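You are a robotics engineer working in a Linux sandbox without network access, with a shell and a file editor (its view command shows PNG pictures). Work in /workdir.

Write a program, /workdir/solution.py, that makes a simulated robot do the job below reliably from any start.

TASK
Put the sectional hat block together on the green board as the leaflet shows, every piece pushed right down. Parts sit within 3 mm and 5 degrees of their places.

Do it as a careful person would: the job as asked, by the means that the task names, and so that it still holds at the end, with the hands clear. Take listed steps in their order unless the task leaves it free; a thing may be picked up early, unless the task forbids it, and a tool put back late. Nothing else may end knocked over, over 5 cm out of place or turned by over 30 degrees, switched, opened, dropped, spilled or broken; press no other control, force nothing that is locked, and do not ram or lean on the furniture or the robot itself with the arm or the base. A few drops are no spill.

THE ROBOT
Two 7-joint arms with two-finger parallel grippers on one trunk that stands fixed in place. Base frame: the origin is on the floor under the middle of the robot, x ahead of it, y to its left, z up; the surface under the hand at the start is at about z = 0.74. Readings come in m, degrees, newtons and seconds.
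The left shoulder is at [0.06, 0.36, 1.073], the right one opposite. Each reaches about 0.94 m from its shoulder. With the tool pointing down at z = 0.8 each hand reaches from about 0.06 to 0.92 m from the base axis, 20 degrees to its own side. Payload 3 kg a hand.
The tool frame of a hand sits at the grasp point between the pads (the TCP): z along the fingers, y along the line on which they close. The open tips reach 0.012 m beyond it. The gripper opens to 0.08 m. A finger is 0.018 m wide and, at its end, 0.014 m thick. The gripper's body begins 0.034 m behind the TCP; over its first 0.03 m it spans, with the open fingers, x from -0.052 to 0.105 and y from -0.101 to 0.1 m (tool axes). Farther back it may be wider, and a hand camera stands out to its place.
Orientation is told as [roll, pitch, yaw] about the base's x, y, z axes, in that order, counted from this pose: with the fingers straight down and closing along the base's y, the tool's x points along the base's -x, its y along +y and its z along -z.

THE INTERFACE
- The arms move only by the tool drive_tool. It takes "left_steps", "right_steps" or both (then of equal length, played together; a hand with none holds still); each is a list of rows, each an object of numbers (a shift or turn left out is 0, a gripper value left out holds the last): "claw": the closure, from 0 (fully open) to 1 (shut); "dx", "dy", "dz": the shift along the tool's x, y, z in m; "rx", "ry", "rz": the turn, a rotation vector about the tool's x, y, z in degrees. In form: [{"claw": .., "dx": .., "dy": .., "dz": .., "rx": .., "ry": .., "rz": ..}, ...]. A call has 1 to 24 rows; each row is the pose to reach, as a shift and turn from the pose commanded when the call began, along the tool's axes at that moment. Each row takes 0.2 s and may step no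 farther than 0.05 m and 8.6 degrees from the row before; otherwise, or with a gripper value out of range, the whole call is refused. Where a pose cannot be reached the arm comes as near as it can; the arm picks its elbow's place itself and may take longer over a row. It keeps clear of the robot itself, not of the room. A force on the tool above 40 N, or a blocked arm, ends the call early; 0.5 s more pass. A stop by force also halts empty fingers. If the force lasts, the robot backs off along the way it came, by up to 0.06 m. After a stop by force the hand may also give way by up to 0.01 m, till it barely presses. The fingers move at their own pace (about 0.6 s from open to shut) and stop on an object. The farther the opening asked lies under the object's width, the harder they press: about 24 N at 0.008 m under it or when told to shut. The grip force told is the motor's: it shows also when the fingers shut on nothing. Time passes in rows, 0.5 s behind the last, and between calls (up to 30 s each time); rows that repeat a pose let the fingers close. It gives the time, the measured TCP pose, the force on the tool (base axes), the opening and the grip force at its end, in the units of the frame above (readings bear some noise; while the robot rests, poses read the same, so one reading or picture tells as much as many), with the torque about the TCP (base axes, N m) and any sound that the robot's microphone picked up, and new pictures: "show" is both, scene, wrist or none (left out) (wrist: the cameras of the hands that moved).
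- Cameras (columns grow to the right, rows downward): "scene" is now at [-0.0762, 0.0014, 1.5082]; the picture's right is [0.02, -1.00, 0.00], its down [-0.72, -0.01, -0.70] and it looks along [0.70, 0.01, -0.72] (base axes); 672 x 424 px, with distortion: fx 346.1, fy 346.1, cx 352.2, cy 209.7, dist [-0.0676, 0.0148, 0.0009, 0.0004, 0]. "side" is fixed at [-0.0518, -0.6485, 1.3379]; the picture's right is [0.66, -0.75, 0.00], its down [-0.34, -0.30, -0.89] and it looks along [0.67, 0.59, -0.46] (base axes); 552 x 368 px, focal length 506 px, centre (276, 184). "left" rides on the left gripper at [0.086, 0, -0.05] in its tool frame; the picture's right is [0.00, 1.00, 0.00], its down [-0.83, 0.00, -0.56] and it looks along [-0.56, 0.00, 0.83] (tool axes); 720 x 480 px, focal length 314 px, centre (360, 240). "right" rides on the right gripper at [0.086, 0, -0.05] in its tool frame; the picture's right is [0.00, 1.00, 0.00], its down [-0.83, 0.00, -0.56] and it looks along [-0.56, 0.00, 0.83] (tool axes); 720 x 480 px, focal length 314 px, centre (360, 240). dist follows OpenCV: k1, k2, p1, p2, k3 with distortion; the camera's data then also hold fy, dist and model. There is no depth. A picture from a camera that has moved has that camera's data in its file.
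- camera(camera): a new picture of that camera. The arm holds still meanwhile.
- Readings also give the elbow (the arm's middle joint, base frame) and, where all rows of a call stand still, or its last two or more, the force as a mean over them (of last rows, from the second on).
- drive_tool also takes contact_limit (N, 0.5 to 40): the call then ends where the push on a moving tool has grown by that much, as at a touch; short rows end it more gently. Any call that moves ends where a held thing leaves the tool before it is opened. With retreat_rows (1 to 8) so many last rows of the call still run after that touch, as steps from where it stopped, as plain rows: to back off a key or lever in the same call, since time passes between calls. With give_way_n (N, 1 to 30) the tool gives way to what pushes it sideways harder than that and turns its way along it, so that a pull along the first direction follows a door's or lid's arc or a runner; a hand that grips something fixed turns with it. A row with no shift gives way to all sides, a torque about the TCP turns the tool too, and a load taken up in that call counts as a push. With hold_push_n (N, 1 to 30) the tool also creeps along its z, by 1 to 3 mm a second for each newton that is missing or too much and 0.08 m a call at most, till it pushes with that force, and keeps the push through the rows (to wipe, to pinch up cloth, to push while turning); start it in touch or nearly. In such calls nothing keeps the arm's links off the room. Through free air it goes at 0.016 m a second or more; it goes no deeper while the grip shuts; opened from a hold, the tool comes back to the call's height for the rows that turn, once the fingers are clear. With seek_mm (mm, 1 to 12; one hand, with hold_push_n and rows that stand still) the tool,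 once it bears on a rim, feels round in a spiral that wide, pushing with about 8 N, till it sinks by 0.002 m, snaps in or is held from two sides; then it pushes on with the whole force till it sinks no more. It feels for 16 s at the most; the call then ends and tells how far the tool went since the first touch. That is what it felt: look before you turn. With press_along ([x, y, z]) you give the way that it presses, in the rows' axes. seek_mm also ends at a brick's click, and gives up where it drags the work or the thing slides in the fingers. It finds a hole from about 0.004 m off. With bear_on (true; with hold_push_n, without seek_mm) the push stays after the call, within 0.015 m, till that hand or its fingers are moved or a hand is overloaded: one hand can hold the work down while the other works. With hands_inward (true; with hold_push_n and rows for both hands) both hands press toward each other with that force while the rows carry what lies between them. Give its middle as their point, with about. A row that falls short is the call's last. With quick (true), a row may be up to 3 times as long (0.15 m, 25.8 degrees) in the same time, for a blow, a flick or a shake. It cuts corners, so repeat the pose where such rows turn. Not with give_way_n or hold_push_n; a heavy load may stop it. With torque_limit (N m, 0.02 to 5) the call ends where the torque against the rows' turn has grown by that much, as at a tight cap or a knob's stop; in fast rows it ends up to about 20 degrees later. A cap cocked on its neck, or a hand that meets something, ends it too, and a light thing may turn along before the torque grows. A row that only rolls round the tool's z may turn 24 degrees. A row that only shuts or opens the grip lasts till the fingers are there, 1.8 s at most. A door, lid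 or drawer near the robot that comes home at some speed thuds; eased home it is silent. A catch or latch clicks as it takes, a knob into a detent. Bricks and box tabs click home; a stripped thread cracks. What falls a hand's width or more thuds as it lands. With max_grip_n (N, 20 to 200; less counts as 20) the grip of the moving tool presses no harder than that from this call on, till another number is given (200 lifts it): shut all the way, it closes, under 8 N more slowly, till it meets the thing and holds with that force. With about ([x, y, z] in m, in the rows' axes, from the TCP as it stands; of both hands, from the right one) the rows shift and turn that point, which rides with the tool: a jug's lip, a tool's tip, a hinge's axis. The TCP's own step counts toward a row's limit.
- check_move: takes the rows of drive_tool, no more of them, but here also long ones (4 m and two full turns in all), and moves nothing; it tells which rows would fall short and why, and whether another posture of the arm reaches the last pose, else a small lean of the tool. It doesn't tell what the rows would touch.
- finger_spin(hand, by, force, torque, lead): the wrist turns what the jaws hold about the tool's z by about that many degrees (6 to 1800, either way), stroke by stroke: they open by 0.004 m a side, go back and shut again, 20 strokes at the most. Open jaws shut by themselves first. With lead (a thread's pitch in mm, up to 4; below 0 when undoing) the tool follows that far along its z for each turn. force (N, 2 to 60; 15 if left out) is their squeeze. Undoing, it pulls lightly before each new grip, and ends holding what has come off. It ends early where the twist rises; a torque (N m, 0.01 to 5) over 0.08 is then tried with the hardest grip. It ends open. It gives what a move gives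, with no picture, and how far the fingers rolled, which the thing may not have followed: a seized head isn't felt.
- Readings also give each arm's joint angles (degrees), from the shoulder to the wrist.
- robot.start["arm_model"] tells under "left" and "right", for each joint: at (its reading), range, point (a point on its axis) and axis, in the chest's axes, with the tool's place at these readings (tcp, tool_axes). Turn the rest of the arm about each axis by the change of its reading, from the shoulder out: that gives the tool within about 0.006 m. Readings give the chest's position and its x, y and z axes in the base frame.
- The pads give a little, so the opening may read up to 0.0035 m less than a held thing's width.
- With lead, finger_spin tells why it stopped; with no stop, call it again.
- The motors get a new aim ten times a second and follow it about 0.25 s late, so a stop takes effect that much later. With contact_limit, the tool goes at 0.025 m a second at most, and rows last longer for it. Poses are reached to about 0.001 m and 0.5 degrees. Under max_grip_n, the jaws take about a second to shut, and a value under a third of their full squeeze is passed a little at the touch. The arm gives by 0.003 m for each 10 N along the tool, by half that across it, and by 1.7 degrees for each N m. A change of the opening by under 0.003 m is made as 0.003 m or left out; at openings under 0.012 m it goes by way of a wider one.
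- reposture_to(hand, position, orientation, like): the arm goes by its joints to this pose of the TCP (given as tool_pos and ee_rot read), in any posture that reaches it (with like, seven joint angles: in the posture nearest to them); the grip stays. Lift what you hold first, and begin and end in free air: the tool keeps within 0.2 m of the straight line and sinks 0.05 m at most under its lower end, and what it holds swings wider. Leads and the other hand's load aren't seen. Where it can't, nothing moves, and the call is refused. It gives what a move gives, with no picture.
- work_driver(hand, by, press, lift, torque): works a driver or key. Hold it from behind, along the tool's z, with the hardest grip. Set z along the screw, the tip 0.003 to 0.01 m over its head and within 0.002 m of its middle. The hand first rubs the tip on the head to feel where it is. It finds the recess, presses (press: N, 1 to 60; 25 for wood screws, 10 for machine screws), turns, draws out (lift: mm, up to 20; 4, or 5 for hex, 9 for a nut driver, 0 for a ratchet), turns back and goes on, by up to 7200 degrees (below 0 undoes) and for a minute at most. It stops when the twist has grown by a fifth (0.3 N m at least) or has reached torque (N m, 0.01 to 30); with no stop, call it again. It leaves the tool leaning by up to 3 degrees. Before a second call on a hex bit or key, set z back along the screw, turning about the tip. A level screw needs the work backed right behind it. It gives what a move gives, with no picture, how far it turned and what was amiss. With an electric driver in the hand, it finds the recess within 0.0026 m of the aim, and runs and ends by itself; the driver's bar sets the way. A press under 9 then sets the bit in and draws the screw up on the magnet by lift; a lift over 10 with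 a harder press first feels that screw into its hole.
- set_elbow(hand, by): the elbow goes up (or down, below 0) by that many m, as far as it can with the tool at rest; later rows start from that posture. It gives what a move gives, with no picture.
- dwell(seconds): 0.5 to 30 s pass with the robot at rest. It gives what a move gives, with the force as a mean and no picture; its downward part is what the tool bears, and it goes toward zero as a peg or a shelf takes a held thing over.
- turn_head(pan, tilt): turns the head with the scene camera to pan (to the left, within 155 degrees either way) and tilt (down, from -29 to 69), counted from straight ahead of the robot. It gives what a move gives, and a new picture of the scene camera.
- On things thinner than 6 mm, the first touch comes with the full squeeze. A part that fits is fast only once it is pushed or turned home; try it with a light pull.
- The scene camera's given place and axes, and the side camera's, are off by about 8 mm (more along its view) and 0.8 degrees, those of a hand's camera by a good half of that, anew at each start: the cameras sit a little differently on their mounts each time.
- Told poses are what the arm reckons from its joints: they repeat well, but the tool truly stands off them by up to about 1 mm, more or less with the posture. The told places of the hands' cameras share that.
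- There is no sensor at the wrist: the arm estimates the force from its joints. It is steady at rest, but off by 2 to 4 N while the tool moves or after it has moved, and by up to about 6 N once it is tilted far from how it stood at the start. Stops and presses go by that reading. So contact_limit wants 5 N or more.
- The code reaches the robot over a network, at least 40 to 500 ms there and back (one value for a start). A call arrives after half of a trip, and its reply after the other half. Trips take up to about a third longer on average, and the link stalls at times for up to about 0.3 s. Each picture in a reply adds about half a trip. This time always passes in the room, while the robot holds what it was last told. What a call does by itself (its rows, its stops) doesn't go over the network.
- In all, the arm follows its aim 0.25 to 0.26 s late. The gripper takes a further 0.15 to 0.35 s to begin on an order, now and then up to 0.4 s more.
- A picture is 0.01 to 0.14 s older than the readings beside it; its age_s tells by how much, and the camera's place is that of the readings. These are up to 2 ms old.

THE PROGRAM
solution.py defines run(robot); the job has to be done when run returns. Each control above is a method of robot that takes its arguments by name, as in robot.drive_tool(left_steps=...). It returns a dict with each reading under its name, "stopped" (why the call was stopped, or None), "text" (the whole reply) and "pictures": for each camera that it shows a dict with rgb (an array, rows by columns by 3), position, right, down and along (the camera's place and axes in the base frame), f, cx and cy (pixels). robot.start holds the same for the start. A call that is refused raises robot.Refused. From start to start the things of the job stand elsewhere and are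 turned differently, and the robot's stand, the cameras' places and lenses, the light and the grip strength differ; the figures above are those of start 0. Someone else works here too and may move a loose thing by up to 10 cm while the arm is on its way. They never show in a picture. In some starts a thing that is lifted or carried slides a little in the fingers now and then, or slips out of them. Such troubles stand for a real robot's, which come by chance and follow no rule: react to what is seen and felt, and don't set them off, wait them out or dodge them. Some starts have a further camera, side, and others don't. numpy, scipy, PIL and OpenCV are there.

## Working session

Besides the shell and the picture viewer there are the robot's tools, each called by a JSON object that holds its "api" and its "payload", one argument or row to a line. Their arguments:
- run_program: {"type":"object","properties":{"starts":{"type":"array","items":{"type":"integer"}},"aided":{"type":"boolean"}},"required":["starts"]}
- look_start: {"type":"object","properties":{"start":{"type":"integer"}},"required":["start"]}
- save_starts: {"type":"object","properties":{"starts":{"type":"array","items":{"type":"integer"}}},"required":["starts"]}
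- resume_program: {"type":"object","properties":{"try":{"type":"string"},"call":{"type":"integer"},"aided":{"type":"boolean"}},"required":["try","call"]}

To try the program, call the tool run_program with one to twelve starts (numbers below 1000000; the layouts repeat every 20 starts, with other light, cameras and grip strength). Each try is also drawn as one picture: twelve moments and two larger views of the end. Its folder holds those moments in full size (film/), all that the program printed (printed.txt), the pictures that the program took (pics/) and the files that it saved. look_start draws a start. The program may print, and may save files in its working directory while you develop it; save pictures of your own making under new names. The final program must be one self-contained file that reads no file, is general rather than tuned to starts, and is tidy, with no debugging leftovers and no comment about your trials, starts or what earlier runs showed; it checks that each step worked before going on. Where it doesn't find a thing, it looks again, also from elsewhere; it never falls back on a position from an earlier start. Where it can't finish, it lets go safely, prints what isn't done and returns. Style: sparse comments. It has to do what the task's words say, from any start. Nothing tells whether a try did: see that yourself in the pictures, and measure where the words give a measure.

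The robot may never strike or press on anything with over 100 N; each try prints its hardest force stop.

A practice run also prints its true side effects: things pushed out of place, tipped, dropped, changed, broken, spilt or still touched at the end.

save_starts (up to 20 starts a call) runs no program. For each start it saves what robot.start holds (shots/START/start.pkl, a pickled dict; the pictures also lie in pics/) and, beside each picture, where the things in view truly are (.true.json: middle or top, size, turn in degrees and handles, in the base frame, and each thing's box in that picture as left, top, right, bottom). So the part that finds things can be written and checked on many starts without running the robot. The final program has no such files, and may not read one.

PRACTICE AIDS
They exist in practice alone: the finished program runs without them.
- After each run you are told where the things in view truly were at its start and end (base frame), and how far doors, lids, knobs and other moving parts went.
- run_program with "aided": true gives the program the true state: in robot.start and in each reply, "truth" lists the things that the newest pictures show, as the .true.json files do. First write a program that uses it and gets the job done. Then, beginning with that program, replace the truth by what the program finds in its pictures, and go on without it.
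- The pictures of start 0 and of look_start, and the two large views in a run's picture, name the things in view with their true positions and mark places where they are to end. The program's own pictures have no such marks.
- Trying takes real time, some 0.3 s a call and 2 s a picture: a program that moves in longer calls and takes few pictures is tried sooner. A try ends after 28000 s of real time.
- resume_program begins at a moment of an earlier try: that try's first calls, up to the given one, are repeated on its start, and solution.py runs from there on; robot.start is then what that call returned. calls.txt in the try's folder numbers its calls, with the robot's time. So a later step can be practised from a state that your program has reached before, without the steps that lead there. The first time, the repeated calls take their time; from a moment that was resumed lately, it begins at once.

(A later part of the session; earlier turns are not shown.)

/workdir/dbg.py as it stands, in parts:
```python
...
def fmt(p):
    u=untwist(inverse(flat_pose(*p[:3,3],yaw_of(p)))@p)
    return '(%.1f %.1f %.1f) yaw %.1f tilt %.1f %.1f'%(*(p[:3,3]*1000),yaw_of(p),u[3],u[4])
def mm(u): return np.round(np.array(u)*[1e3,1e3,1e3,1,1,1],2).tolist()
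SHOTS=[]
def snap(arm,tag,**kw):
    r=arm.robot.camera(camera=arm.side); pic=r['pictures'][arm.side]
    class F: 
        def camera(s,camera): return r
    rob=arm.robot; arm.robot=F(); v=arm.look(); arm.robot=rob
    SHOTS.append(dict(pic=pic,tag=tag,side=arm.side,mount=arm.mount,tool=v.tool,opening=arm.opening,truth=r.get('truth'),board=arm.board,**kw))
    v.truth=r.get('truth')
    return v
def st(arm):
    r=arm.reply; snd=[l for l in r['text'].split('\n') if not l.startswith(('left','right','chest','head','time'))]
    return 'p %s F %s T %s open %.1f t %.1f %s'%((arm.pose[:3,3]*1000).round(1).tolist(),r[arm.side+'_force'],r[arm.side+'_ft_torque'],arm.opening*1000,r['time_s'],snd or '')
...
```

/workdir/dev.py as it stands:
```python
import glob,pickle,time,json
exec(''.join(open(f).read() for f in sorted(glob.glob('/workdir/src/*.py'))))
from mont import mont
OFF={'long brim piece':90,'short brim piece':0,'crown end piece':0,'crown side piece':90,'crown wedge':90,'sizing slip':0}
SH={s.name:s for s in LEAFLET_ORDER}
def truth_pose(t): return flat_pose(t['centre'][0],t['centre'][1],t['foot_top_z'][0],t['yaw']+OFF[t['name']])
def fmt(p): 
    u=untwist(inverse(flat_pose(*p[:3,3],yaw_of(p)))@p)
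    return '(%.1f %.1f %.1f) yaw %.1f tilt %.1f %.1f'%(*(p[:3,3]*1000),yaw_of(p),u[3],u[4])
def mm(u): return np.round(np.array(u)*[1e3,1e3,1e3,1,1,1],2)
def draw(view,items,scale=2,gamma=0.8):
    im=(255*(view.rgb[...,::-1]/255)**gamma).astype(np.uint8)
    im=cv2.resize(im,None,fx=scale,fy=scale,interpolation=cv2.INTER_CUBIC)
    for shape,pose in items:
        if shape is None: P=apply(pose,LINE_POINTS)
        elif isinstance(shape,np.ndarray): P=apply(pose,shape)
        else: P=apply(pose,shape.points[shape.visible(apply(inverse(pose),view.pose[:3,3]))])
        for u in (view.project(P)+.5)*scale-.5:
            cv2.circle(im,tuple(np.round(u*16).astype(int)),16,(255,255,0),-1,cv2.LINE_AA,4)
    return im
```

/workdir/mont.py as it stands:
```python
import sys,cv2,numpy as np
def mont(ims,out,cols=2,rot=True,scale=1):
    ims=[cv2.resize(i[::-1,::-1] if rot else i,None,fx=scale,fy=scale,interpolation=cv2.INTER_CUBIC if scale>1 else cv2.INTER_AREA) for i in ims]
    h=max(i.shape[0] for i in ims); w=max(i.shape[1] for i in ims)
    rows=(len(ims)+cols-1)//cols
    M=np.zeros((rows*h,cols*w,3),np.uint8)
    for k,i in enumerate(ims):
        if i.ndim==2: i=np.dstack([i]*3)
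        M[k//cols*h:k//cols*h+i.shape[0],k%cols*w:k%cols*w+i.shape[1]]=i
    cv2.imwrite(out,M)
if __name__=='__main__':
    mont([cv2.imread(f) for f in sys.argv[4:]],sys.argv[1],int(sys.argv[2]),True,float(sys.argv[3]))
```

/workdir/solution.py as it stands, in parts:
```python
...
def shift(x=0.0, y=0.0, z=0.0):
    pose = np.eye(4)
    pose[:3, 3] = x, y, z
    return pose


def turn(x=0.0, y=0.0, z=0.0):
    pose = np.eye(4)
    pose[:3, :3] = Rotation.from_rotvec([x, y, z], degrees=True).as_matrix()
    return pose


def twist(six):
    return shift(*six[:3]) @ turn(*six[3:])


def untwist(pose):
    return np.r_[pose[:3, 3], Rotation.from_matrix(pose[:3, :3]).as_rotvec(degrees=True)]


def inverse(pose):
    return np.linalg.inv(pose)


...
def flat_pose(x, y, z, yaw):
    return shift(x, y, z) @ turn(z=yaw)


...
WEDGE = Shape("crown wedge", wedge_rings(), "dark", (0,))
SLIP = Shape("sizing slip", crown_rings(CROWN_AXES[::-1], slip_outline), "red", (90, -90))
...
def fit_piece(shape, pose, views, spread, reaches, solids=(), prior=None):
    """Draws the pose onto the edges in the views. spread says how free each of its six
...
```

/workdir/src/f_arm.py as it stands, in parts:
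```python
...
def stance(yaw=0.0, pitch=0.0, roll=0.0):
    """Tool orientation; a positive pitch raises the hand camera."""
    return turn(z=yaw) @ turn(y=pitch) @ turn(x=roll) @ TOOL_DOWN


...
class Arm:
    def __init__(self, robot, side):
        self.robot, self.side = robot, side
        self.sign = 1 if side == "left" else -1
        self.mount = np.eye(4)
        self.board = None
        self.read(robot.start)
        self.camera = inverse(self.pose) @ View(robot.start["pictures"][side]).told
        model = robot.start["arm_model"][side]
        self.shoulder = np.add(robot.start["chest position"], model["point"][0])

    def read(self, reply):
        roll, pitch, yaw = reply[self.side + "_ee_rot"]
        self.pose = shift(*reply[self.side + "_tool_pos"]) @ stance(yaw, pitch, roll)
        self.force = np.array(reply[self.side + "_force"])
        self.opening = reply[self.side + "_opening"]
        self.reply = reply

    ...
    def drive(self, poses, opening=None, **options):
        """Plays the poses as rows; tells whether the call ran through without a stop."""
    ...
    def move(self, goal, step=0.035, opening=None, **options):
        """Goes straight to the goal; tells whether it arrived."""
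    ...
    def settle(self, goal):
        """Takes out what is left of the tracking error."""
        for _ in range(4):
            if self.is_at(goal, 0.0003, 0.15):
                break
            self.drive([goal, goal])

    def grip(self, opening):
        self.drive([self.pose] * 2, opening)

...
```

```bash
cd /workdir && cat exp1.py exp2.py; ls runs/004_start1 runs/004_start1/pics | head -30; wc -l runs/004_start1/calls.txt; cat runs/004_start1/printed.txt | tail -70
```

```text
def run(robot):
    try: run2(robot)
    finally: pickle.dump(SHOTS,open('shots.pkl','wb'))
def run2(robot):
    L,R=Arm(robot,'left'),Arm(robot,'right')
    T=[(SH[t['name']],truth_pose(t)) for t in robot.start['truth'] if t['name'] in SH]
    _,board=search_board(View(robot.start['pictures']['scene']),(.35,-.4),(.9,.4))
    park=lambda a:a.move(shift(.4,.4*a.sign,1.0)@stance())
    park(R);calib(L,board);park(L);calib(R,board);park(R)
    for shape in LEAFLET_ORDER:
        arm=L if 'brim' in shape.name else R
        if shape is END: park(L)
        cand=sorted([p for s,p in T if s is shape],key=lambda p:abs(p[1,3]))
        if shape is LONG_BRIM: seats=(180,0)
        else: seats=shape.seats
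        for seat,pose in zip(seats,cand):
            goal=arm.board@turn(z=seat)@shift(shape.radius)
            gx,gz,w={LONG_BRIM:(.0965-shape.radius,.017,.041),SHORT_BRIM:(.1105-shape.radius,.017,.041),END:(0,.052,.058),SIDE:(.0478-shape.radius,.052,.052),WEDGE:(0,.068,.046),SLIP:(0,.063,.006)}[shape]
            opts=[]
            for rel in ((0,180) if shape is WEDGE else (90,-90)):
              for fl in ((0,180) if shape is WEDGE else (0,)):
                G=shift(gx,0,gz)@stance(rel)
                m=max(abs(arm.angles(q@G)[0]-arm.bearing(q@G)+45*arm.sign) for q in (pose,goal@turn(z=fl)))
                opts.append((m,rel,fl,G))
            m,rel,fl,G=min(opts,key=lambda o:o[0]);goal=goal@turn(z=fl)
            print('==',shape.name,'seat',seat,'rel',rel,round(m),fmt(pose))
            up=lambda p,z:shift(z=z-p[2,3])@p
            arm.move(up(arm.pose,.95));arm.move(up(pose@G,.95),opening=.08)
            V=[snap(arm,'pre')];arm.move(shift(z=.06)@pose@G);V.append(snap(arm,'pre'))
            pose,su=fit_piece(shape,pose,V,[.01,.01,.0003,.1,.1,5],(.005,.003,.0015,.001))
            print('fit',fmt(pose),su)
            arm.move(shift(z=.04)@pose@G,opening=w+.012);arm.settle(shift(z=.04)@pose@G)
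            arm.move(pose@G,step=.012);print('down',st(arm));arm.settle(pose@G)
            arm.grip(0);print('shut',st(arm))
            v=snap(arm,'shut',shape=shape.name,pose=pose)
            p2,su=fit_piece(shape,pose,[v],[.003,.003,.0001,.05,.05,3],(.003,.002,.001,.001));print('shut fit',mm(untwist(inverse(pose)@p2)),su)
            held=inverse(v.tool)@p2
            p3,su=fit_piece(shape,p2,[v],[.003,.003,.003,3,3,3],(.002,.001,.001));print('  free',mm(untwist(inverse(p2)@p3)),su)
            arm.move(up(arm.pose,.93+gz-.017));print('up',st(arm))
            hov=up(goal@inverse(held),.93+gz-.017)
            if seat==seats[0] and shape in(END,SIDE,WEDGE,SLIP):
                arm.move(shift(.45,-.05,1.08)@stance(arm.angles(hov)[0]))
                L.move(shift(.45,.3,.95)@stance(-90,-50));L.move(shift(.45,.12,.9)@stance(-90,-75));snap(L,'under');L.move(shift(.45,.3,.95)@stance(-90,-50));park(L)
            arm.move(hov)
            z0={SIDE:.08,WEDGE:.082,SLIP:.082}.get(shape,.03)
            arm.move(shift(z=z0)@goal@inverse(held));arm.settle(shift(z=z0)@goal@inverse(held))
            v=snap(arm,'hover',shape=shape.name,pose=arm.pose@held)
            p3,su=fit_piece(shape,v.tool@held,[v],[.003,.003,.003,3,3,3],(.004,.002,.001,.001));print('hover free',mm(untwist(inverse(v.tool@held)@p3)),su)
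            if shape is SIDE: held=inverse(v.tool)@p3
            zend={WEDGE:.021,SLIP:.026}.get(shape,-.002)
            zs=np.r_[np.arange(.08,.03,-.012) if z0>.05 else [],np.arange(.026,zend-1e-4,-.004)]
            for z in zs:
                g=shift(z=z)@goal@inverse(held);arm.move(g,step=.004);print('  z %.0f'%(z*1e3),'piece',fmt(arm.pose@held),st(arm))
                if arm.force[2]>15 or arm.reply['stopped']: break
            arm.grip(w+.007);arm.move(shift(z=.06)@arm.pose,step=.02)
            v=snap(arm,'released',shape=shape.name,pose=goal)
            print('truth',[(t['centre'],t['yaw'],t['tilt'],t['foot_top_z']) for t in v.truth if t['name']==shape.name])
            top=goal@shift(gx,0,shape.height+.012)@stance(rel)
            arm.move(shift(z=.035)@top,opening=0);arm.grip(0)
            arm.move(shift(z=-.002)@top,step=.005,contact_limit=12);print('touch',round((arm.pose[2,3]-top[2,3])*1e3,1),st(arm))
            arm.drive([arm.pose]*12,hold_push_n=25);print('push',round((arm.pose[2,3]-top[2,3])*1e3,1),st(arm))
            arm.move(shift(z=.1)@top,opening=.08)
            v=snap(arm,'pushed',shape=shape.name,pose=goal)
            print('truth',[(t['centre'],t['yaw'],t['tilt'],t['foot_top_z']) for t in v.truth if t['name']==shape.name])
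    park(R)
def run(robot):
    try: run2(robot)
    finally: pickle.dump(SHOTS,open('shots.pkl','wb'))
def run2(robot):
    L,R=Arm(robot,'left'),Arm(robot,'right')
    T=[(SH[t['name']],truth_pose(t)) for t in robot.start['truth'] if t['name'] in SH]
    _,board=search_board(View(robot.start['pictures']['scene']),(.35,-.4),(.9,.4))
    park=lambda a:a.move(shift(.4,.4*a.sign,1.0)@stance())
    park(L);calib(R,board)
    arm=R;shape=WEDGE;pose=[p for s,p in T if s is WEDGE][0]
    up=lambda p,z:shift(z=z-p[2,3])@p
    arm.move(up(arm.pose,.95))
    first=True
    for rel,depth,extra in [(0,.019,.007),(0,.019,.007),(0,.019,.003),(0,.019,.003),(0,.019,.001),(0,.019,.001),(0,.019,.001),(0,.019,.03),(0,.010,.007),(0,.010,.001),(0,.010,.001),(0,.006,.001),(0,.006,.007),(90,.019,.007),(90,.019,.001),(90,.01,.001)]:
        G=shift(0,0,.075+.012-depth)@stance(rel)
        if first: arm.move(up(pose@G,.95))
        arm.move(shift(z=.05)@pose@G,opening=.065);v=snap(arm,'pre')
        pose,su=fit_piece(shape,pose,[v],[.01,.01,.0003,.1,.1,5],(.005,.003,.0015,.001))
        arm.move(pose@G,step=.012);arm.grip(0);w=arm.opening
        if first: arm.move(up(arm.pose,.95));arm.move(shift(.42,-.15,.95)@stance(rel));first=False
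        else: arm.move(shift(z=.03)@arm.pose)
        g=shift(.42,-.15,G[2,3]+.74+depth+.002)@stance(rel)
        arm.move(g);arm.settle(g);v=snap(arm,'held')
        p0=v.tool@inverse(G);p0,su=fit_piece(shape,p0,[v],[.003,.003,.003,3,3,3],(.004,.002,.001,.001))
        arm.grip(w+extra);o=arm.opening;arm.drive([arm.pose]*2);v=snap(arm,'rel')
        p1=flat_pose(p0[0,3],p0[1,3],.74,yaw_of(p0))
        p1,su=fit_piece(shape,p1,[v],[.005,.005,.0005,.3,.3,5],(.006,.004,.002,.001,.001))
        print(rel,depth,extra,'w',w,'->',o,arm.reply['right_gripper_force'],'held',fmt(p0),'moved',mm(untwist(inverse(p0)@p1)),round(su,2),[t['foot_top_z'] for t in v.truth if t['name']==shape.name])
        pose=p1;arm.grip(.065)
runs/004_start1:
calls.txt
film
film.png
pics
printed.txt
shots.pkl
solution.py

runs/004_start1/pics:
000_left.json
000_left.png
000_right.json
000_right.png
000_scene.json
000_scene.png
000_side.json
000_side.png
003_left.json
003_left.png
006_left.json
006_left.png
008_left.json
008_left.png
012_left.json
012_left.png
016_right.json
016_right.png
019_right.json
019_right.png
534 runs/004_start1/calls.txt
down p [619.7, -513.2, 791.7] F [0.1, -1.6, -0.6] T [0.2, 0.02, 0.08] open 63.6 t 539.5 ['stops so far: 1, the hardest at 47 N']
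shut p [619.6, -513.4, 791.9] F [0.3, -0.2, -0.4] T [0.09, 0.05, -0.1] open 51.8 t 546.1 ['stops so far: 1, the hardest at 47 N']
shut fit [-1.12, 0.11, -0.21, -0.03, 0.0, -0.12] 0.7862620033716144
  free [0.03, -0.28, -0.3, -0.23, 0.01, 0.18] 0.9372746062929965
up p [619.7, -514.2, 965.1] F [1.3, 1.3, -1.8] T [0.0, 0.08, -0.08] open 51.8 t 548.6 ['stops so far: 1, the hardest at 47 N']
hover free [-0.14, -0.0, -0.39, 0.28, 0.08, -0.05] 0.9365418420837797
  z 80 piece (546.0 -30.3 837.2) yaw 179.7 tilt -0.2 0.1 p [544.2, -30.6, 889.9] F [-0.2, -0.8, -0.7] T [0.17, -0.19, -0.11] open 51.8 t 560.4 ['stops so far: 1, the hardest at 47 N']
  z 68 piece (546.0 -29.2 826.1) yaw 179.7 tilt -0.2 0.2 p [544.1, -29.5, 878.8] F [0.4, -0.2, 0.3] T [0.1, -0.03, 0.03] open 51.8 t 562.2 ['stops so far: 1, the hardest at 47 N']
  z 56 piece (546.4 -29.7 814.1) yaw 179.2 tilt 0.3 0.1 p [544.6, -29.5, 866.8] F [-0.2, 0.6, 0.0] T [0.19, 0.07, 0.08] open 51.4 t 564.1 ['stops so far: 1, the hardest at 47 N']
  z 44 piece (546.1 -29.6 801.1) yaw 179.6 tilt -0.0 -0.2 p [544.5, -29.7, 853.8] F [0.4, -0.3, -0.8] T [0.2, -0.01, 0.08] open 51.4 t 566.0 ['stops so far: 1, the hardest at 47 N']
  z 32 piece (546.4 -29.8 790.3) yaw 179.6 tilt -0.0 -0.2 p [544.8, -29.9, 843.0] F [0.6, -1.1, -1.4] T [0.28, -0.04, 0.03] open 51.4 t 567.8 ['stops so far: 1, the hardest at 47 N']
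  z 26 piece (546.4 -29.7 783.5) yaw 179.6 tilt -0.0 -0.2 p [544.8, -29.8, 836.2] F [0.2, 0.2, -1.0] T [0.14, 0.05, 0.02] open 51.4 t 568.9 ['stops so far: 1, the hardest at 47 N']
  z 22 piece (545.7 -29.8 780.1) yaw 179.6 tilt 0.1 0.3 p [543.7, -29.8, 832.8] F [0.9, -0.3, -1.0] T [0.26, 0.1, 0.01] open 51.4 t 569.9 ['stops so far: 1, the hardest at 47 N']
  z 18 piece (546.6 -29.7 776.1) yaw 179.6 tilt 0.1 -0.2 p [545.0, -29.7, 828.8] F [0.3, 0.2, -1.4] T [-0.01, 0.03, 0.04] open 51.4 t 571.0 ['stops so far: 1, the hardest at 47 N']
  z 14 piece (546.5 -30.0 771.2) yaw 179.6 tilt 0.1 -0.2 p [544.9, -30.0, 823.9] F [0.0, -0.2, -0.8] T [0.12, 0.07, 0.02] open 51.4 t 572.2 ['stops so far: 1, the hardest at 47 N']
  z 10 piece (545.8 -29.4 767.9) yaw 179.9 tilt -0.2 0.1 p [544.0, -29.7, 820.6] F [0.2, -0.4, -0.9] T [0.2, 0.08, -0.02] open 51.4 t 573.1 ['stops so far: 1, the hardest at 47 N']
  z 6 piece (546.4 -29.5 764.3) yaw 179.4 tilt -0.2 0.1 p [544.6, -29.8, 817.0] F [-1.1, 0.2, 0.0] T [0.08, -0.17, 0.02] open 51.4 t 574.2 ['stops so far: 1, the hardest at 47 N']
  z 2 piece (546.3 -29.5 759.2) yaw 179.9 tilt 0.3 0.1 p [544.5, -29.3, 811.9] F [0.0, 0.7, 0.2] T [0.1, 0.11, 0.11] open 51.4 t 575.4 ['stops so far: 1, the hardest at 47 N']
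  z -2 piece (546.3 -29.3 757.4) yaw 179.7 tilt -0.0 0.0 p [544.6, -29.4, 810.1] F [0.5, 1.2, 3.2] T [-0.04, 0.14, 0.11] open 51.8 t 576.3 ['stops so far: 1, the hardest at 47 N']
truth [([0.639, -0.03, 0.795], -90.0, 0, [0.758, 0.833]), ([0.546, -0.03, 0.795], 90.0, 0, [0.758, 0.833])]
touch 0.7 p [544.3, -29.7, 845.4] F [-1.7, -3.5, 5.4] T [0.22, 0.06, 0.07] open 0.0 t 585.3 ['stops so far: 1, the hardest at 47 N']
push 0.6 p [544.3, -29.8, 845.3] F [-8.7, -8.5, 24.7] T [0.19, 0.21, 0.11] open 0.0 t 588.5 ['stops so far: 1, the hardest at 47 N']
truth [([0.639, -0.03, 0.795], -90.0, 0, [0.758, 0.833]), ([0.546, -0.03, 0.795], 90.0, 0, [0.758, 0.833])]
== crown wedge seat 0 rel 0 77 (655.0 -348.0 740.0) yaw -18.0 tilt 0.0 0.0
fit (655.2 -348.5 739.4) yaw -17.9 tilt 0.0 -0.0 0.8490265761221687
down p [654.4, -348.6, 808.2] F [0.0, -0.2, -0.9] T [-0.02, 0.0, 0.07] open 58.1 t 607.1 ['stops so far: 1, the hardest at 47 N']
shut p [655.1, -348.2, 807.9] F [-0.6, -0.9, 0.1] T [0.13, -0.03, -0.11] open 45.5 t 613.7 ['stops so far: 1, the hardest at 47 N']
shut fit [0.51, 0.74, -0.12, -0.0, 0.01, -0.25] 0.8731986002991056
  free [0.03, -0.04, -0.28, -0.07, 0.19, 0.09] 0.9376979392492566
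up p [654.0, -348.2, 981.0] F [0.9, 0.6, -2.0] T [0.05, 0.1, 0.02] open 45.5 t 616.2 ['stops so far: 1, the hardest at 47 N']
hover free [-0.08, -0.17, -0.26, -0.18, 0.26, -0.08] 0.9001867946398664
  z 80 piece (592.3 -29.8 837.8) yaw -0.7 tilt -0.2 0.0 p [591.3, -29.6, 906.7] F [-0.4, 0.5, -1.2] T [-0.03, -0.05, -0.05] open 45.5 t 642.8 ['stops so far: 1, the hardest at 47 N']
  z 68 piece (592.8 -30.8 825.7) yaw -0.2 tilt -0.2 0.1 p [591.9, -30.6, 894.6] F [-0.8, -1.3, -1.1] T [0.22, -0.05, -0.06] open 45.5 t 644.7 ['stops so far: 1, the hardest at 47 N']
  z 56 piece (592.6 -29.4 813.5) yaw -0.2 tilt 0.3 0.1 p [591.6, -29.8, 882.4] F [0.1, 0.0, -1.7] T [0.03, -0.09, 0.24] open 45.5 t 646.6 ['stops so far: 1, the hardest at 47 N']
  z 44 piece (592.1 -30.0 802.0) yaw -0.7 tilt -0.2 0.1 p [591.2, -29.8, 870.9] F [-0.3, 0.0, 0.5] T [0.09, -0.09, -0.07] open 45.5 t 648.4 ['stops so far: 1, the hardest at 47 N']
  z 32 piece (592.6 -29.9 789.9) yaw -0.3 tilt 0.1 -0.2 p [591.3, -30.0, 858.8] F [-0.9, 0.3, -1.5] T [0.1, -0.14, 0.08] open 45.5 t 650.3 ['stops so far: 1, the hardest at 47 N']
  z 26 piece (592.9 -30.0 783.3) yaw -0.3 tilt 0.1 -0.2 p [591.6, -30.1, 852.2] F [-0.2, 0.8, -1.4] T [-0.02, 0.03, 0.05] open 45.5 t 651.5 ['stops so far: 1, the hardest at 47 N']
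  z 22 piece (592.7 -30.2 779.4) yaw -0.3 tilt 0.0 -0.2 p [591.4, -30.2, 848.3] F [0.1, 1.5, -1.6] T [-0.13, 0.1, 0.07] open 45.5 t 652.4 ['stops so far: 1, the hardest at 47 N']
truth [([0.593, -0.026, 0.795], -93.0, 0, [0.758, 0.833])]
touch 0.4 p [592.6, -30.2, 845.1] F [-1.9, -1.8, 5.8] T [0.05, -0.04, 0.04] open 0.0 t 661.8 ['stops so far: 1, the hardest at 47 N']
push 0.3 p [592.7, -30.0, 845.0] F [-8.0, -6.4, 25.4] T [-0.12, 0.07, 0.04] open 0.0 t 664.9 ['stops so far: 1, the hardest at 47 N']
truth [([0.593, -0.026, 0.795], -93.0, 0, [0.758, 0.833])]
== sizing slip seat 90 rel 90 101 (521.0 -413.0 745.0) yaw -87.0 tilt 0.0 0.0
fit (521.4 -412.6 744.9) yaw -87.8 tilt -0.0 0.0 0.9421636084100191
down p [521.5, -412.5, 807.9] F [0.7, -0.3, 0.6] T [0.11, 0.04, 0.01] open 17.8 t 683.1 ['stops so far: 1, the hardest at 47 N']
shut p [521.4, -413.1, 807.7] F [0.3, 0.2, 0.1] T [0.15, 0.0, 0.08] open 5.6 t 689.0 ['stops so far: 1, the hardest at 47 N']
shut fit [0.67, 0.04, -0.02, 0.0, 0.02, -0.57] 0.9213329557707671
  free [-0.15, 0.13, -0.5, 0.24, 0.1, 0.04] 0.9339147579695826
up p [521.5, -412.8, 975.9] F [-0.2, -0.7, -0.4] T [0.05, -0.01, -0.01] open 5.6 t 691.5 ['stops so far: 1, the hardest at 47 N']
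hover free [-0.19, 0.27, -0.86, -0.04, 0.2, -0.07] 0.9524773587136021
  z 80 piece (592.3 -3.7 838.1) yaw 89.5 tilt 0.2 0.1 p [592.6, -3.6, 901.2] F [0.5, 0.1, -0.1] T [0.05, 0.06, -0.11] open 5.6 t 721.9 ['stops so far: 1, the hardest at 47 N']
  z 68 piece (593.7 -3.6 827.4) yaw 89.5 tilt -0.3 0.2 p [593.4, -3.3, 890.5] F [1.0, 1.3, 23.5] T [0.11, -0.04, 0.01] open 5.6 t 726.1 ['stops so far: 1, the hardest at 47 N']
truth [([0.594, -0.046, 0.836], -90.0, 90, [0.833, 0.839]), ([0.522, -0.449, 0.782], -88.0, 0, [0.745, 0.82])]
touch 6.6 p [593.4, -3.1, 851.3] F [0.8, -0.2, 0.7] T [0.18, -0.01, -0.06] open 0.0 t 736.8 ['stops so far: 1, the hardest at 47 N', "stopped in row 10 (right hand): the force on the tool changed by as much as was asked; the commanded pose now lies on the row's line, as far along as the tool got"]
push 6.1 p [593.6, -1.6, 850.8] F [-4.7, -1.8, 24.6] T [-0.26, 0.11, -0.17] open 0.0 t 740.0 ['stops so far: 1, the hardest at 47 N']
truth [([0.594, -0.046, 0.836], -95.0, 90, [0.833, 0.839]), ([0.522, -0.449, 0.782], -88.0, 0, [0.745, 0.82])]
== sizing slip seat -90 rel 90 75 (522.0 -449.0 745.0) yaw -87.0 tilt 0.0 0.0
fit (523.0 -448.8 744.9) yaw -87.9 tilt -0.0 0.0 0.9493630989172844
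down p [523.2, -449.0, 808.0] F [-0.2, 0.5, -0.1] T [-0.07, -0.07, 0.17] open 17.8 t 761.5 ['stops so far: 1, the hardest at 47 N']
shut p [523.0, -448.9, 808.0] F [0.6, 0.4, 0.8] T [0.08, 0.09, 0.08] open 5.6 t 767.6 ['stops so far: 1, the hardest at 47 N']
shut fit [-0.1, -0.04, -0.01, 0.0, -0.0, -0.31] 0.927736055567296
  free [0.07, 0.05, -0.47, 0.05, -0.05, -0.02] 0.9272072266625209
up p [522.6, -448.7, 975.4] F [0.8, 0.1, -0.5] T [0.05, 0.15, -0.08] open 5.6 t 770.1 ['stops so far: 1, the hardest at 47 N']
hover free [0.24, -0.13, -1.23, -0.85, -0.2, -0.11] 0.9131005469820972
  z 80 piece (592.9 -55.8 838.7) yaw -90.5 tilt -0.2 0.3 p [593.0, -56.3, 902.1] F [0.5, 0.4, 1.6] T [0.09, -0.11, -0.1] open 5.6 t 781.4 ['stops so far: 1, the hardest at 47 N']
  z 68 piece (594.4 -55.7 827.4) yaw -90.1 tilt 0.4 0.2 p [593.8, -56.1, 890.8] F [0.2, 0.7, 23.1] T [0.13, -0.06, 0.12] open 5.9 t 785.1 ['stops so far: 1, the hardest at 47 N']
truth [([0.594, -0.046, 0.836], -90.0, 90, [0.833, 0.839]), ([0.593, -0.056, 0.876], -90.0, 0, [0.839, 0.914])]
touch 34.7 p [594.0, -55.1, 879.4] F [0.9, -2.1, 3.7] T [0.33, -0.03, -0.16] open 5.6 t 795.6 ['stops so far: 1, the hardest at 47 N', "stopped in row 4 (right hand): the force on the tool changed by as much as was asked; the commanded pose now lies on the row's line, as far along as the tool got"]
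push 34.6 p [595.5, -54.3, 879.3] F [-2.2, -3.6, 25.6] T [0.27, 0.22, -0.16] open 5.6 t 798.7 ['stops so far: 1, the hardest at 47 N']
truth [([0.595, -0.045, 0.836], -91.0, 90, [0.833, 0.839]), ([0.592, -0.055, 0.876], -90.0, 0, [0.839, 0.914])]
```

View /workdir/start0/pics/000_scene.png

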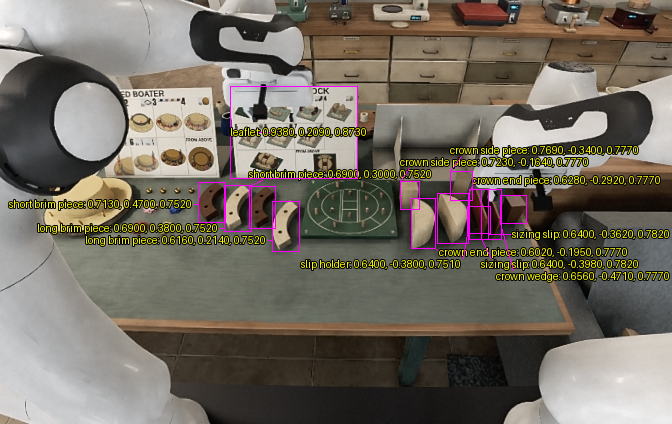

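```bash
cd /workdir && awk 'NR>=385 && NR<=445' runs/004_start1/calls.txt | cut -c1-150; grep -n -A3 "^== crown side" runs/004_start1/printed.txt | cut -c1-200; head -3 runs/004_start1/printed.txt
```

```text
385 574.2 s drive_tool
386 575.4 s drive_tool
387 576.3 s drive_tool
388 577.9 s drive_tool
389 579.6 s drive_tool
390 579.8 s camera
391 581.4 s drive_tool
392 582.6 s drive_tool
393 585.3 s drive_tool
394 588.5 s drive_tool
395 590.2 s drive_tool
396 591.1 s drive_tool
397 591.4 s camera
398 592.5 s drive_tool
399 596.6 s drive_tool
400 596.8 s camera
401 598.7 s drive_tool
402 598.9 s camera
403 600.5 s drive_tool
404 601.7 s drive_tool
405 602.8 s drive_tool
406 604.0 s drive_tool
407 605.1 s drive_tool
408 607.1 s drive_tool
409 608.2 s drive_tool
410 609.4 s drive_tool
411 610.5 s drive_tool
412 611.6 s drive_tool
413 613.7 s drive_tool
414 613.9 s camera
415 616.2 s drive_tool
416 619.5 s drive_tool
417 623.7 s drive_tool
418 626.0 s drive_tool
419 626.4 s camera
420 628.8 s drive_tool
421 633.0 s drive_tool
422 635.1 s drive_tool
423 636.9 s drive_tool
424 638.0 s drive_tool
425 639.1 s drive_tool
426 640.3 s drive_tool
427 641.4 s drive_tool
428 641.7 s camera
429 642.8 s drive_tool
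430 644.7 s drive_tool
431 646.6 s drive_tool
432 648.4 s drive_tool
433 650.3 s drive_tool
434 651.5 s drive_tool
435 652.4 s drive_tool
436 654.0 s drive_tool
437 655.9 s drive_tool
438 656.1 s camera
439 657.9 s drive_tool
440 659.0 s drive_tool
441 661.8 s drive_tool
442 664.9 s drive_tool
443 666.7 s drive_tool
444 667.6 s drive_tool
445 667.9 s camera
123:== crown side piece seat 0 rel 90 152 (660.0 -253.0 740.0) yaw 173.0 tilt 0.0 0.0
124-fit (660.8 -253.2 740.2) yaw 172.3 tilt -0.0 0.0 0.898474420375032
125-down p [658.9, -252.3, 792.6] F [0.3, -1.4, 0.6] T [0.21, -0.03, 0.07] open 64.0 t 453.4 ['stops so far: 1, the hardest at 47 N']
126-shut p [659.5, -253.0, 792.0] F [-0.2, -0.7, 0.0] T [0.06, -0.06, 0.14] open 51.8 t 460.0 ['stops so far: 1, the hardest at 47 N']
--
148:== crown side piece seat 180 rel -90 43 (620.0 -514.0 740.0) yaw 163.0 tilt 0.0 0.0
149-fit (620.5 -514.1 740.0) yaw 162.6 tilt -0.0 -0.0 0.9368138024619841
150-down p [619.7, -513.2, 791.7] F [0.1, -1.6, -0.6] T [0.2, 0.02, 0.08] open 63.6 t 539.5 ['stops so far: 1, the hardest at 47 N']
151-shut p [619.6, -513.4, 791.9] F [0.3, -0.2, -0.4] T [0.09, 0.05, -0.1] open 51.8 t 546.1 ['stops so far: 1, the hardest at 47 N']
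left [-2.91, -1.32, -5.86, 0.29, -0.13, 0.1] (591.4 -29.5 757.9) yaw 0.1 tilt 0.0 0.0 0.984375
right [-0.12, 2.91, -3.05, -0.2, -0.19, -0.03] (592.5 -30.0 757.7) yaw -0.4 tilt 0.0 0.0 0.9578804347826086
== long brim piece seat 180 rel 90 116 (590.0 170.0 740.0) yaw 90.0 tilt 0.0 0.0
```

```bash
cd /workdir && cat > exp3.py <<'EOF'
def run(robot):
    try: run2(robot)
    finally: pickle.dump(SHOTS,open('shots.pkl','wb'))
def tr(v,name): return [(t['centre'],t['yaw'],t['tilt'],t['foot_top_z']) for t in v.truth if t['name']==name]
def run2(robot):
    print(robot.start.keys())
    R=Arm(robot,'right');arm=R
    R.mount=twist([-.00012,.00291,-.00305,-.2,-.19,-.03]);R.board=flat_pose(.5925,-.030,.7577,-.4)
    up=lambda p,z:shift(z=z-p[2,3])@p
    todo=[(WEDGE,flat_pose(.655,-.348,.74,-18),0,0,DEPTH),(SLIP,flat_pose(.521,-.413,.745,-87),90,90,.014),(SLIP,flat_pose(.522,-.449,.745,-87),-90,90,.014)]
    for shape,pose,seat,rel,depth in todo:
        w=.0456 if shape is WEDGE else .006
        goal=arm.board@turn(z=seat)@shift(shape.radius)
        G=shift(0,0,.075+.012-depth)@stance(rel)
        arm.move(up(arm.pose,.95));arm.move(up(pose@G,.95),opening=.08)
        V=[snap(arm,'pre')];arm.move(shift(z=.05)@pose@G);V.append(snap(arm,'pre'))
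        pose,su=fit_piece(shape,pose,V,[.01,.01,.0003,.1,.1,5],(.005,.003,.0015,.001))
        print('==',shape.name,'fit',fmt(pose),su)
        arm.move(shift(z=.03)@pose@G,opening=w+.012)
        arm.move(pose@G,step=.012);arm.settle(pose@G)
        arm.grip(0);print('shut',st(arm));w=arm.opening
        v=snap(arm,'shut',shape=shape.name,pose=pose)
        p2,su=fit_piece(shape,pose,[v],[.003,.003,.0001,.05,.05,3],(.003,.002,.001,.001))
        held=inverse(v.tool)@p2
        arm.move(up(arm.pose,.97));arm.move(up(goal@inverse(held),.97))
        g=shift(z=.082)@goal@inverse(held);arm.move(g);arm.settle(g)
        v=snap(arm,'hover',shape=shape.name,pose=arm.pose@held)
        p3,su=fit_piece(shape,v.tool@held,[v],[.003,.003,.003,3,3,3],(.004,.002,.001,.001));print('hover free',mm(untwist(inverse(v.tool@held)@p3)),su)
        g=shift(z=depth+.0012)@goal@inverse(held)
        arm.move(g,step=.005,contact_limit=15);print('down',fmt(arm.pose@held),st(arm))
        arm.settle(g);print('settled',fmt(arm.pose@held),st(arm))
        v=snap(arm,'low',shape=shape.name,pose=arm.pose@held)
        arm.grip(w+(.001 if shape is WEDGE else .003));print('loosened',st(arm))
        v=snap(arm,'loose',shape=shape.name,pose=goal);print('truth',tr(v,shape.name))
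        arm.move(shift(z=.03)@arm.pose,step=.01);arm.move(shift(z=.04)@arm.pose,opening=.08)
        v=snap(arm,'released',shape=shape.name,pose=goal);print('truth',tr(v,shape.name))
        top=goal@shift(0,0,shape.height+.012)@stance(rel)
        arm.move(shift(z=.035)@top,opening=0);arm.grip(0)
        arm.move(shift(z=-.002)@top,step=.005,contact_limit=12);print('touch',round((arm.pose[2,3]-top[2,3])*1e3,1),st(arm))
        arm.drive([arm.pose]*12,hold_push_n=25);print('push',round((arm.pose[2,3]-top[2,3])*1e3,1),st(arm))
        arm.move(shift(z=.1)@top,opening=.08)
        v=snap(arm,'pushed',shape=shape.name,pose=goal);print('truth',tr(v,shape.name))
    arm.move(shift(.4,-.4,1.0)@stance())
DEPTH=.009
EOF
sed -i 's|        model = robot.start\["arm_model"\]\[side\]|        model = robot.start["arm_model"][side]|' src/f_arm.py
cat src/*.py dbg.py exp3.py > solution.py; python -c "
import pickle;s=pickle.load(open('shots/1/start.pkl','rb'));print(s.keys());print(s['arm_model']['right']);print(s['text'])"
```

```text
dict_keys(['stopped', 'text', 'time_s', 'left_tool_pos', 'left_ee_rot', 'left_force', 'left_ft_torque', 'left_opening', 'left_gripper_force', 'left_joint angles', 'left_elbow', 'right_tool_pos', 'right_ee_rot', 'right_force', 'right_ft_torque', 'right_opening', 'right_gripper_force', 'right_joint angles', 'right_elbow', 'chest position', 'chest axes', 'head pan, tilt', 'pictures', 'arm_model'])
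{'at': [5.08, -27.46, 4.79, 143.04, 2.44, 64.38, 8.29], 'range': [[-164.0, 164.0], [-99.0, 99.0], [-164.0, 164.0], [6.0, 174.0], [-164.0, 164.0], [-33.0, 179.0], [-209.0, 119.0]], 'point': [[0.06, -0.36, 0.0], [0.06, -0.36, 0.0], [-0.0852, -0.3729, 0.2804], [-0.0131, -0.3596, 0.3183], [0.3643, -0.3011, 0.2264], [0.3643, -0.3011, 0.2264], [0.4513, -0.2885, 0.1194]], 'axis': [[0.0, 0.0, 1.0], [-0.0886, 0.9961, 0.0], [-0.4594, -0.0409, 0.8873], [-0.1621, 0.986, -0.0385], [0.8921, 0.1298, -0.4327], [-0.144, 0.9896, -0.0001], [-0.0003, -0.0001, -1.0]], 'slides': [False, False, False, False, False, False, False], 'tcp': [0.4513, -0.2885, 0.0194], 'tool_axes': [[-1.0, 0.0002, 0.0003], [0.0002, 1.0, -0.0001], [-0.0003, -0.0001, -1.0]]}
time_s: 0.0
left_tool_pos: [0.4828, 0.0436, 0.9911]
left_ee_rot: [0.1, 0.0, 0.4]
left_force: [0.0, 0.0, 0.0]
left_ft_torque: [0.0, 0.0, 0.0]
left_opening: 0.0799
left_gripper_force: 0.0
left_joint angles: [32.2, 2.3, 4.6, 128.3, -0.3, 49.5, 37.5]
left_elbow: [0.1369, 0.304, 1.385]
right_tool_pos: [0.4514, -0.2885, 1.0925]
right_ee_rot: [0.0, 0.0, 0.0]
right_force: [0.0, 0.0, 0.0]
right_ft_torque: [0.0, 0.0, 0.0]
right_opening: 0.0799
right_gripper_force: 0.1
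right_joint angles: [5.1, -27.5, 4.8, 143.0, 2.4, 64.4, 8.3]
right_elbow: [-0.013, -0.3599, 1.3911]
chest position: [-0.0001, -0.0001, 1.073]
chest axes: [[1.0, 0.0, 0.0], [0.0, 1.0, 0.0], [0.0, 0.0, 1.0]]
head pan, tilt: [-0.6, 50.1]
```

{"api": "resume_program", "payload": {
  "try": "004_start1",
  "call": 397,
  "aided": true
}}

```text
start 1: the program crashed; ended at 740 s after 103 calls; force stops 1, the hardest at 47 N; side effects: hb slip1 is still touched; picture: runs/006_start1/film.png
truly, at the start (base frame, m): long brim piece middle [0.59, 0.17, 0.752], turned 0.0 degrees; short brim piece middle [0.59, 0.25, 0.752], turned 90.0 degrees; crown end piece middle [0.543, -0.234, 0.777], turned -88.0 degrees; crown side piece middle [0.66, -0.253, 0.777], turned 83.0 degrees; sizing slip middle [0.521, -0.413, 0.782], turned -87.0 degrees; long brim piece middle [0.574, 0.333, 0.752], turned 1.0 degrees; short brim piece middle [0.621, 0.436, 0.752], turned 86.0 degrees; crown end piece middle [0.52, -0.329, 0.777], turned -104.0 degrees; crown side piece middle [0.62, -0.514, 0.777], turned 73.0 degrees; sizing slip middle [0.522, -0.449, 0.782], turned -87.0 degrees; crown wedge middle [0.655, -0.348, 0.777], turned -108.0 degrees; slip holder middle [0.522, -0.43, 0.751], turned -87.0 degrees; leaflet middle [0.832, 0.18, 0.873], turned -89.0 degrees
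truly, at the end (base frame, m): long brim piece middle [0.507, -0.03, 0.77], turned 90.0 degrees; short brim piece middle [0.592, -0.127, 0.77], turned -90.0 degrees; crown end piece middle [0.593, 0.029, 0.795], turned 90.0 degrees; crown side piece middle [0.639, -0.03, 0.795], turned -90.0 degrees; sizing slip middle [0.592, -0.004, 0.795], turned 90.0 degrees; long brim piece middle [0.677, -0.03, 0.77], turned -90.0 degrees; short brim piece middle [0.592, 0.067, 0.77], turned 90.0 degrees; crown end piece middle [0.592, -0.089, 0.795], turned -90.0 degrees; crown side piece middle [0.545, -0.031, 0.795], turned 90.0 degrees; sizing slip middle [0.592, -0.055, 0.871], turned -90.0 degrees; crown wedge middle [0.592, -0.035, 0.795], turned -89.0 degrees; yellow felt flower middle [0.505, 0.53, 0.746], turned -67.0 degrees; leaflet middle [0.837, 0.18, 0.873], turned -88.0 degrees; blue felt flower middle [0.59, 0.53, 0.746], turned -21.0 degrees; red felt flower middle [0.505, 0.615, 0.746], turned -90.0 degrees; leaflet middle [0.826, -0.32, 0.873], turned 90.0 degrees
3.8 773.1) yaw 89.6 tilt 0.2 0.3 p [592.1, -4.0, 847.0] F [1.2, -0.9, -0.5] T [0.32, 0.12, -0.04] open 5.6 t 688.1 ['stops so far: 1, the hardest at 47 N']
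loosened p [592.1, -4.0, 847.0] F [1.2, -0.9, -0.1] T [0.32, 0.13, -0.04] open 8.9 t 690.1 ['stops so far: 1, the hardest at 47 N']
truth [([0.592, -0.004, 0.795], 90.0, 0, [0.758, 0.833]), ([0.522, -0.449, 0.782], -87.0, 0, [0.745, 0.82])]
truth [([0.592, -0.004, 0.795], 90.0, 0, [0.758, 0.833]), ([0.522, -0.449, 0.782], -87.0, 0, [0.745, 0.82])]
touch 0.6 p [593.6, -3.5, 845.3] F [-0.1, -0.4, 4.8] T [-0.03, 0.03, 0.13] open 0.0 t 699.4 ['stops so far: 1, the hardest at 47 N']
push 0.9 p [593.5, -2.6, 845.6] F [-7.0, -4.3, 25.7] T [-0.12, 0.19, 0.05] open 0.0 t 702.6 ['stops so far: 1, the hardest at 47 N']
truth [([0.592, -0.004, 0.795], 90.0, 0, [0.758, 0.833]), ([0.522, -0.449, 0.782], -87.0, 0, [0.745, 0.82])]
== sizing slip fit (523.1 -448.3 744.9) yaw -87.8 tilt -0.0 0.0 0.9623381959704658
shut p [523.3, -448.3, 817.8] F [0.1, 1.3, 0.8] T [0.03, 0.1, 0.01] open 5.6 t 725.4 ['stops so far: 1, the hardest at 47 N']
hover free [0.17, 0.26, -0.48, -0.06, -0.14, -0.16] 0.929504729122614
down (593.2 -55.7 832.7) yaw -90.1 tilt 0.2 0.2 p [593.6, -55.4, 905.8] F [0.5, -0.2, 1.9] T [0.13, -0.03, 0.1] open 5.6 t 739.6 ['stops so far: 1, the hardest at 47 N', "stopped in row 6 (right hand): the force on the tool changed by as much as was asked; the commanded pose now lies on the row's line, as far along as the tool got"]
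Traceback (most recent call last):
  File "solution.py", line 538, in run
    try: run2(robot)
         ~~~~^^^^^^^
  File "solution.py", line 567, in run2
    arm.settle(g);print('settled',fmt(arm.pose@held),st(arm))
    ~~~~~~~~~~^^^
  File "solution.py", line 491, in settle
    self.drive([goal, goal])
    ~~~~~~~~~~^^^^^^^^^^^^^^
  File "solution.py", line 458, in drive
    self.read(self.robot.drive_tool(**{self.side + "_steps": rows}, **options))
              ~~~~~~~~~~~~~~~~~~~~~^^^^^^^^^^^^^^^^^^^^^^^^^^^^^^^^^^^^^^^^^^^
Refused: row 1 steps farther than a row can; nothing moved
```

```bash
cd /workdir && cut -c1-260 runs/006_start1/printed.txt | head -24; python - <<'EOF'
exec(open('dev.py').read())
S=pickle.load(open('runs/006_start1/shots.pkl','rb'))
print([(i,s['tag']) for i,s in enumerate(S)])
ims=[s['pic']['rgb'][...,::-1] for s in S if s['tag'] in('hover','low','loose','released')][:6]
mont(ims,'tmp/m.png',2,True,1)
EOF
```

```text
dict_keys(['stopped', 'text', 'time_s', 'left_tool_pos', 'left_ee_rot', 'left_force', 'left_ft_torque', 'left_opening', 'left_gripper_force', 'left_joint angles', 'left_elbow', 'right_tool_pos', 'right_ee_rot', 'right_force', 'right_ft_torque', 'right_opening'
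== crown wedge fit (655.4 -348.5 739.5) yaw -17.9 tilt 0.0 -0.0 0.821309528079682
shut p [655.4, -349.0, 818.2] F [0.3, 1.0, 1.2] T [0.08, 0.0, -0.14] open 45.1 t 608.9 ['stops so far: 1, the hardest at 47 N']
hover free [0.51, -0.24, -0.57, -0.29, -0.4, 0.07] 0.8873988537402635
down (592.7 -29.6 767.9) yaw -0.4 tilt -0.2 0.2 p [593.2, -28.5, 846.8] F [0.4, -0.9, 0.0] T [0.25, 0.01, 0.08] open 45.1 t 624.8 ['stops so far: 1, the hardest at 47 N']
settled (592.5 -30.2 767.8) yaw -0.4 tilt -0.2 -0.3 p [592.4, -29.1, 846.7] F [-0.5, -0.8, -0.9] T [0.2, -0.04, -0.06] open 45.1 t 629.4 ['stops so far: 1, the hardest at 47 N']
loosened p [592.6, -29.2, 846.7] F [-0.6, -0.9, 0.0] T [0.21, -0.04, -0.05] open 46.2 t 631.5 ['stops so far: 1, the hardest at 47 N']
truth [([0.592, -0.032, 0.795], -90.0, 0, [0.758, 0.833])]
truth [([0.592, -0.032, 0.795], -90.0, 0, [0.758, 0.833])]
touch 0.6 p [592.9, -30.2, 845.3] F [-3.8, -0.3, 5.8] T [0.03, -0.08, -0.02] open 0.0 t 641.3 ['stops so far: 1, the hardest at 47 N']
push 0.6 p [593.4, -30.1, 845.3] F [-10.2, -5.4, 25.9] T [-0.14, 0.2, -0.09] open 0.0 t 644.5 ['stops so far: 1, the hardest at 47 N']
truth [([0.592, -0.031, 0.795], -90.0, 0, [0.758, 0.833])]
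== sizing slip fit (521.3 -412.5 744.9) yaw -87.8 tilt -0.0 0.0 0.9602768186253201
shut p [521.7, -412.2, 818.9] F [0.2, 0.7, -0.6] T [0.09, 0.05, 0.03] open 5.6 t 663.8 ['stops so far: 1, the hardest at 47 N']
hover free [0.26, 0.19, -1.14, 0.11, -0.18, -0.27] 0.9180938730578014
down (592.6 -3.5 772.8) yaw 89.4 tilt 0.0 0.1 p [592.0, -4.0, 846.7] F [0.6, -0.1, -0.1] T [0.07, 0.11, 0.11] open 5.6 t 683.5 ['stops so far: 1, the hardest at 47 N']
settled (592.4 -3.8 773.1) yaw 89.6 tilt 0.2 0.3 p [592.1, -4.0, 847.0] F [1.2, -0.9, -0.5] T [0.32, 0.12, -0.04] open 5.6 t 688.1 ['stops so far: 1, the hardest at 47 N']
loosened p [592.1, -4.0, 847.0] F [1.2, -0.9, -0.1] T [0.32, 0.13, -0.04] open 8.9 t 690.1 ['stops so far: 1, the hardest at 47 N']
truth [([0.592, -0.004, 0.795], 90.0, 0, [0.758, 0.833]), ([0.522, -0.449, 0.782], -87.0, 0, [0.745, 0.82])]
truth [([0.592, -0.004, 0.795], 90.0, 0, [0.758, 0.833]), ([0.522, -0.449, 0.782], -87.0, 0, [0.745, 0.82])]
touch 0.6 p [593.6, -3.5, 845.3] F [-0.1, -0.4, 4.8] T [-0.03, 0.03, 0.13] open 0.0 t 699.4 ['stops so far: 1, the hardest at 47 N']
push 0.9 p [593.5, -2.6, 845.6] F [-7.0, -4.3, 25.7] T [-0.12, 0.19, 0.05] open 0.0 t 702.6 ['stops so far: 1, the hardest at 47 N']
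truth [([0.592, -0.004, 0.795], 90.0, 0, [0.758, 0.833]), ([0.522, -0.449, 0.782], -87.0, 0, [0.745, 0.82])]
== sizing slip fit (523.1 -448.3 744.9) yaw -87.8 tilt -0.0 0.0 0.9623381959704658
[(0, 'pre'), (1, 'pre'), (2, 'shut'), (3, 'hover'), (4, 'low'), (5, 'loose'), (6, 'released'), (7, 'pushed'), (8, 'pre'), (9, 'pre'), (10, 'shut'), (11, 'hover'), (12, 'low'), (13, 'loose'), (14, 'released'), (15, 'pushed'), (16, 'pre'), (17, 'pre'), (18, 'shut'), (19, 'hover')]
```

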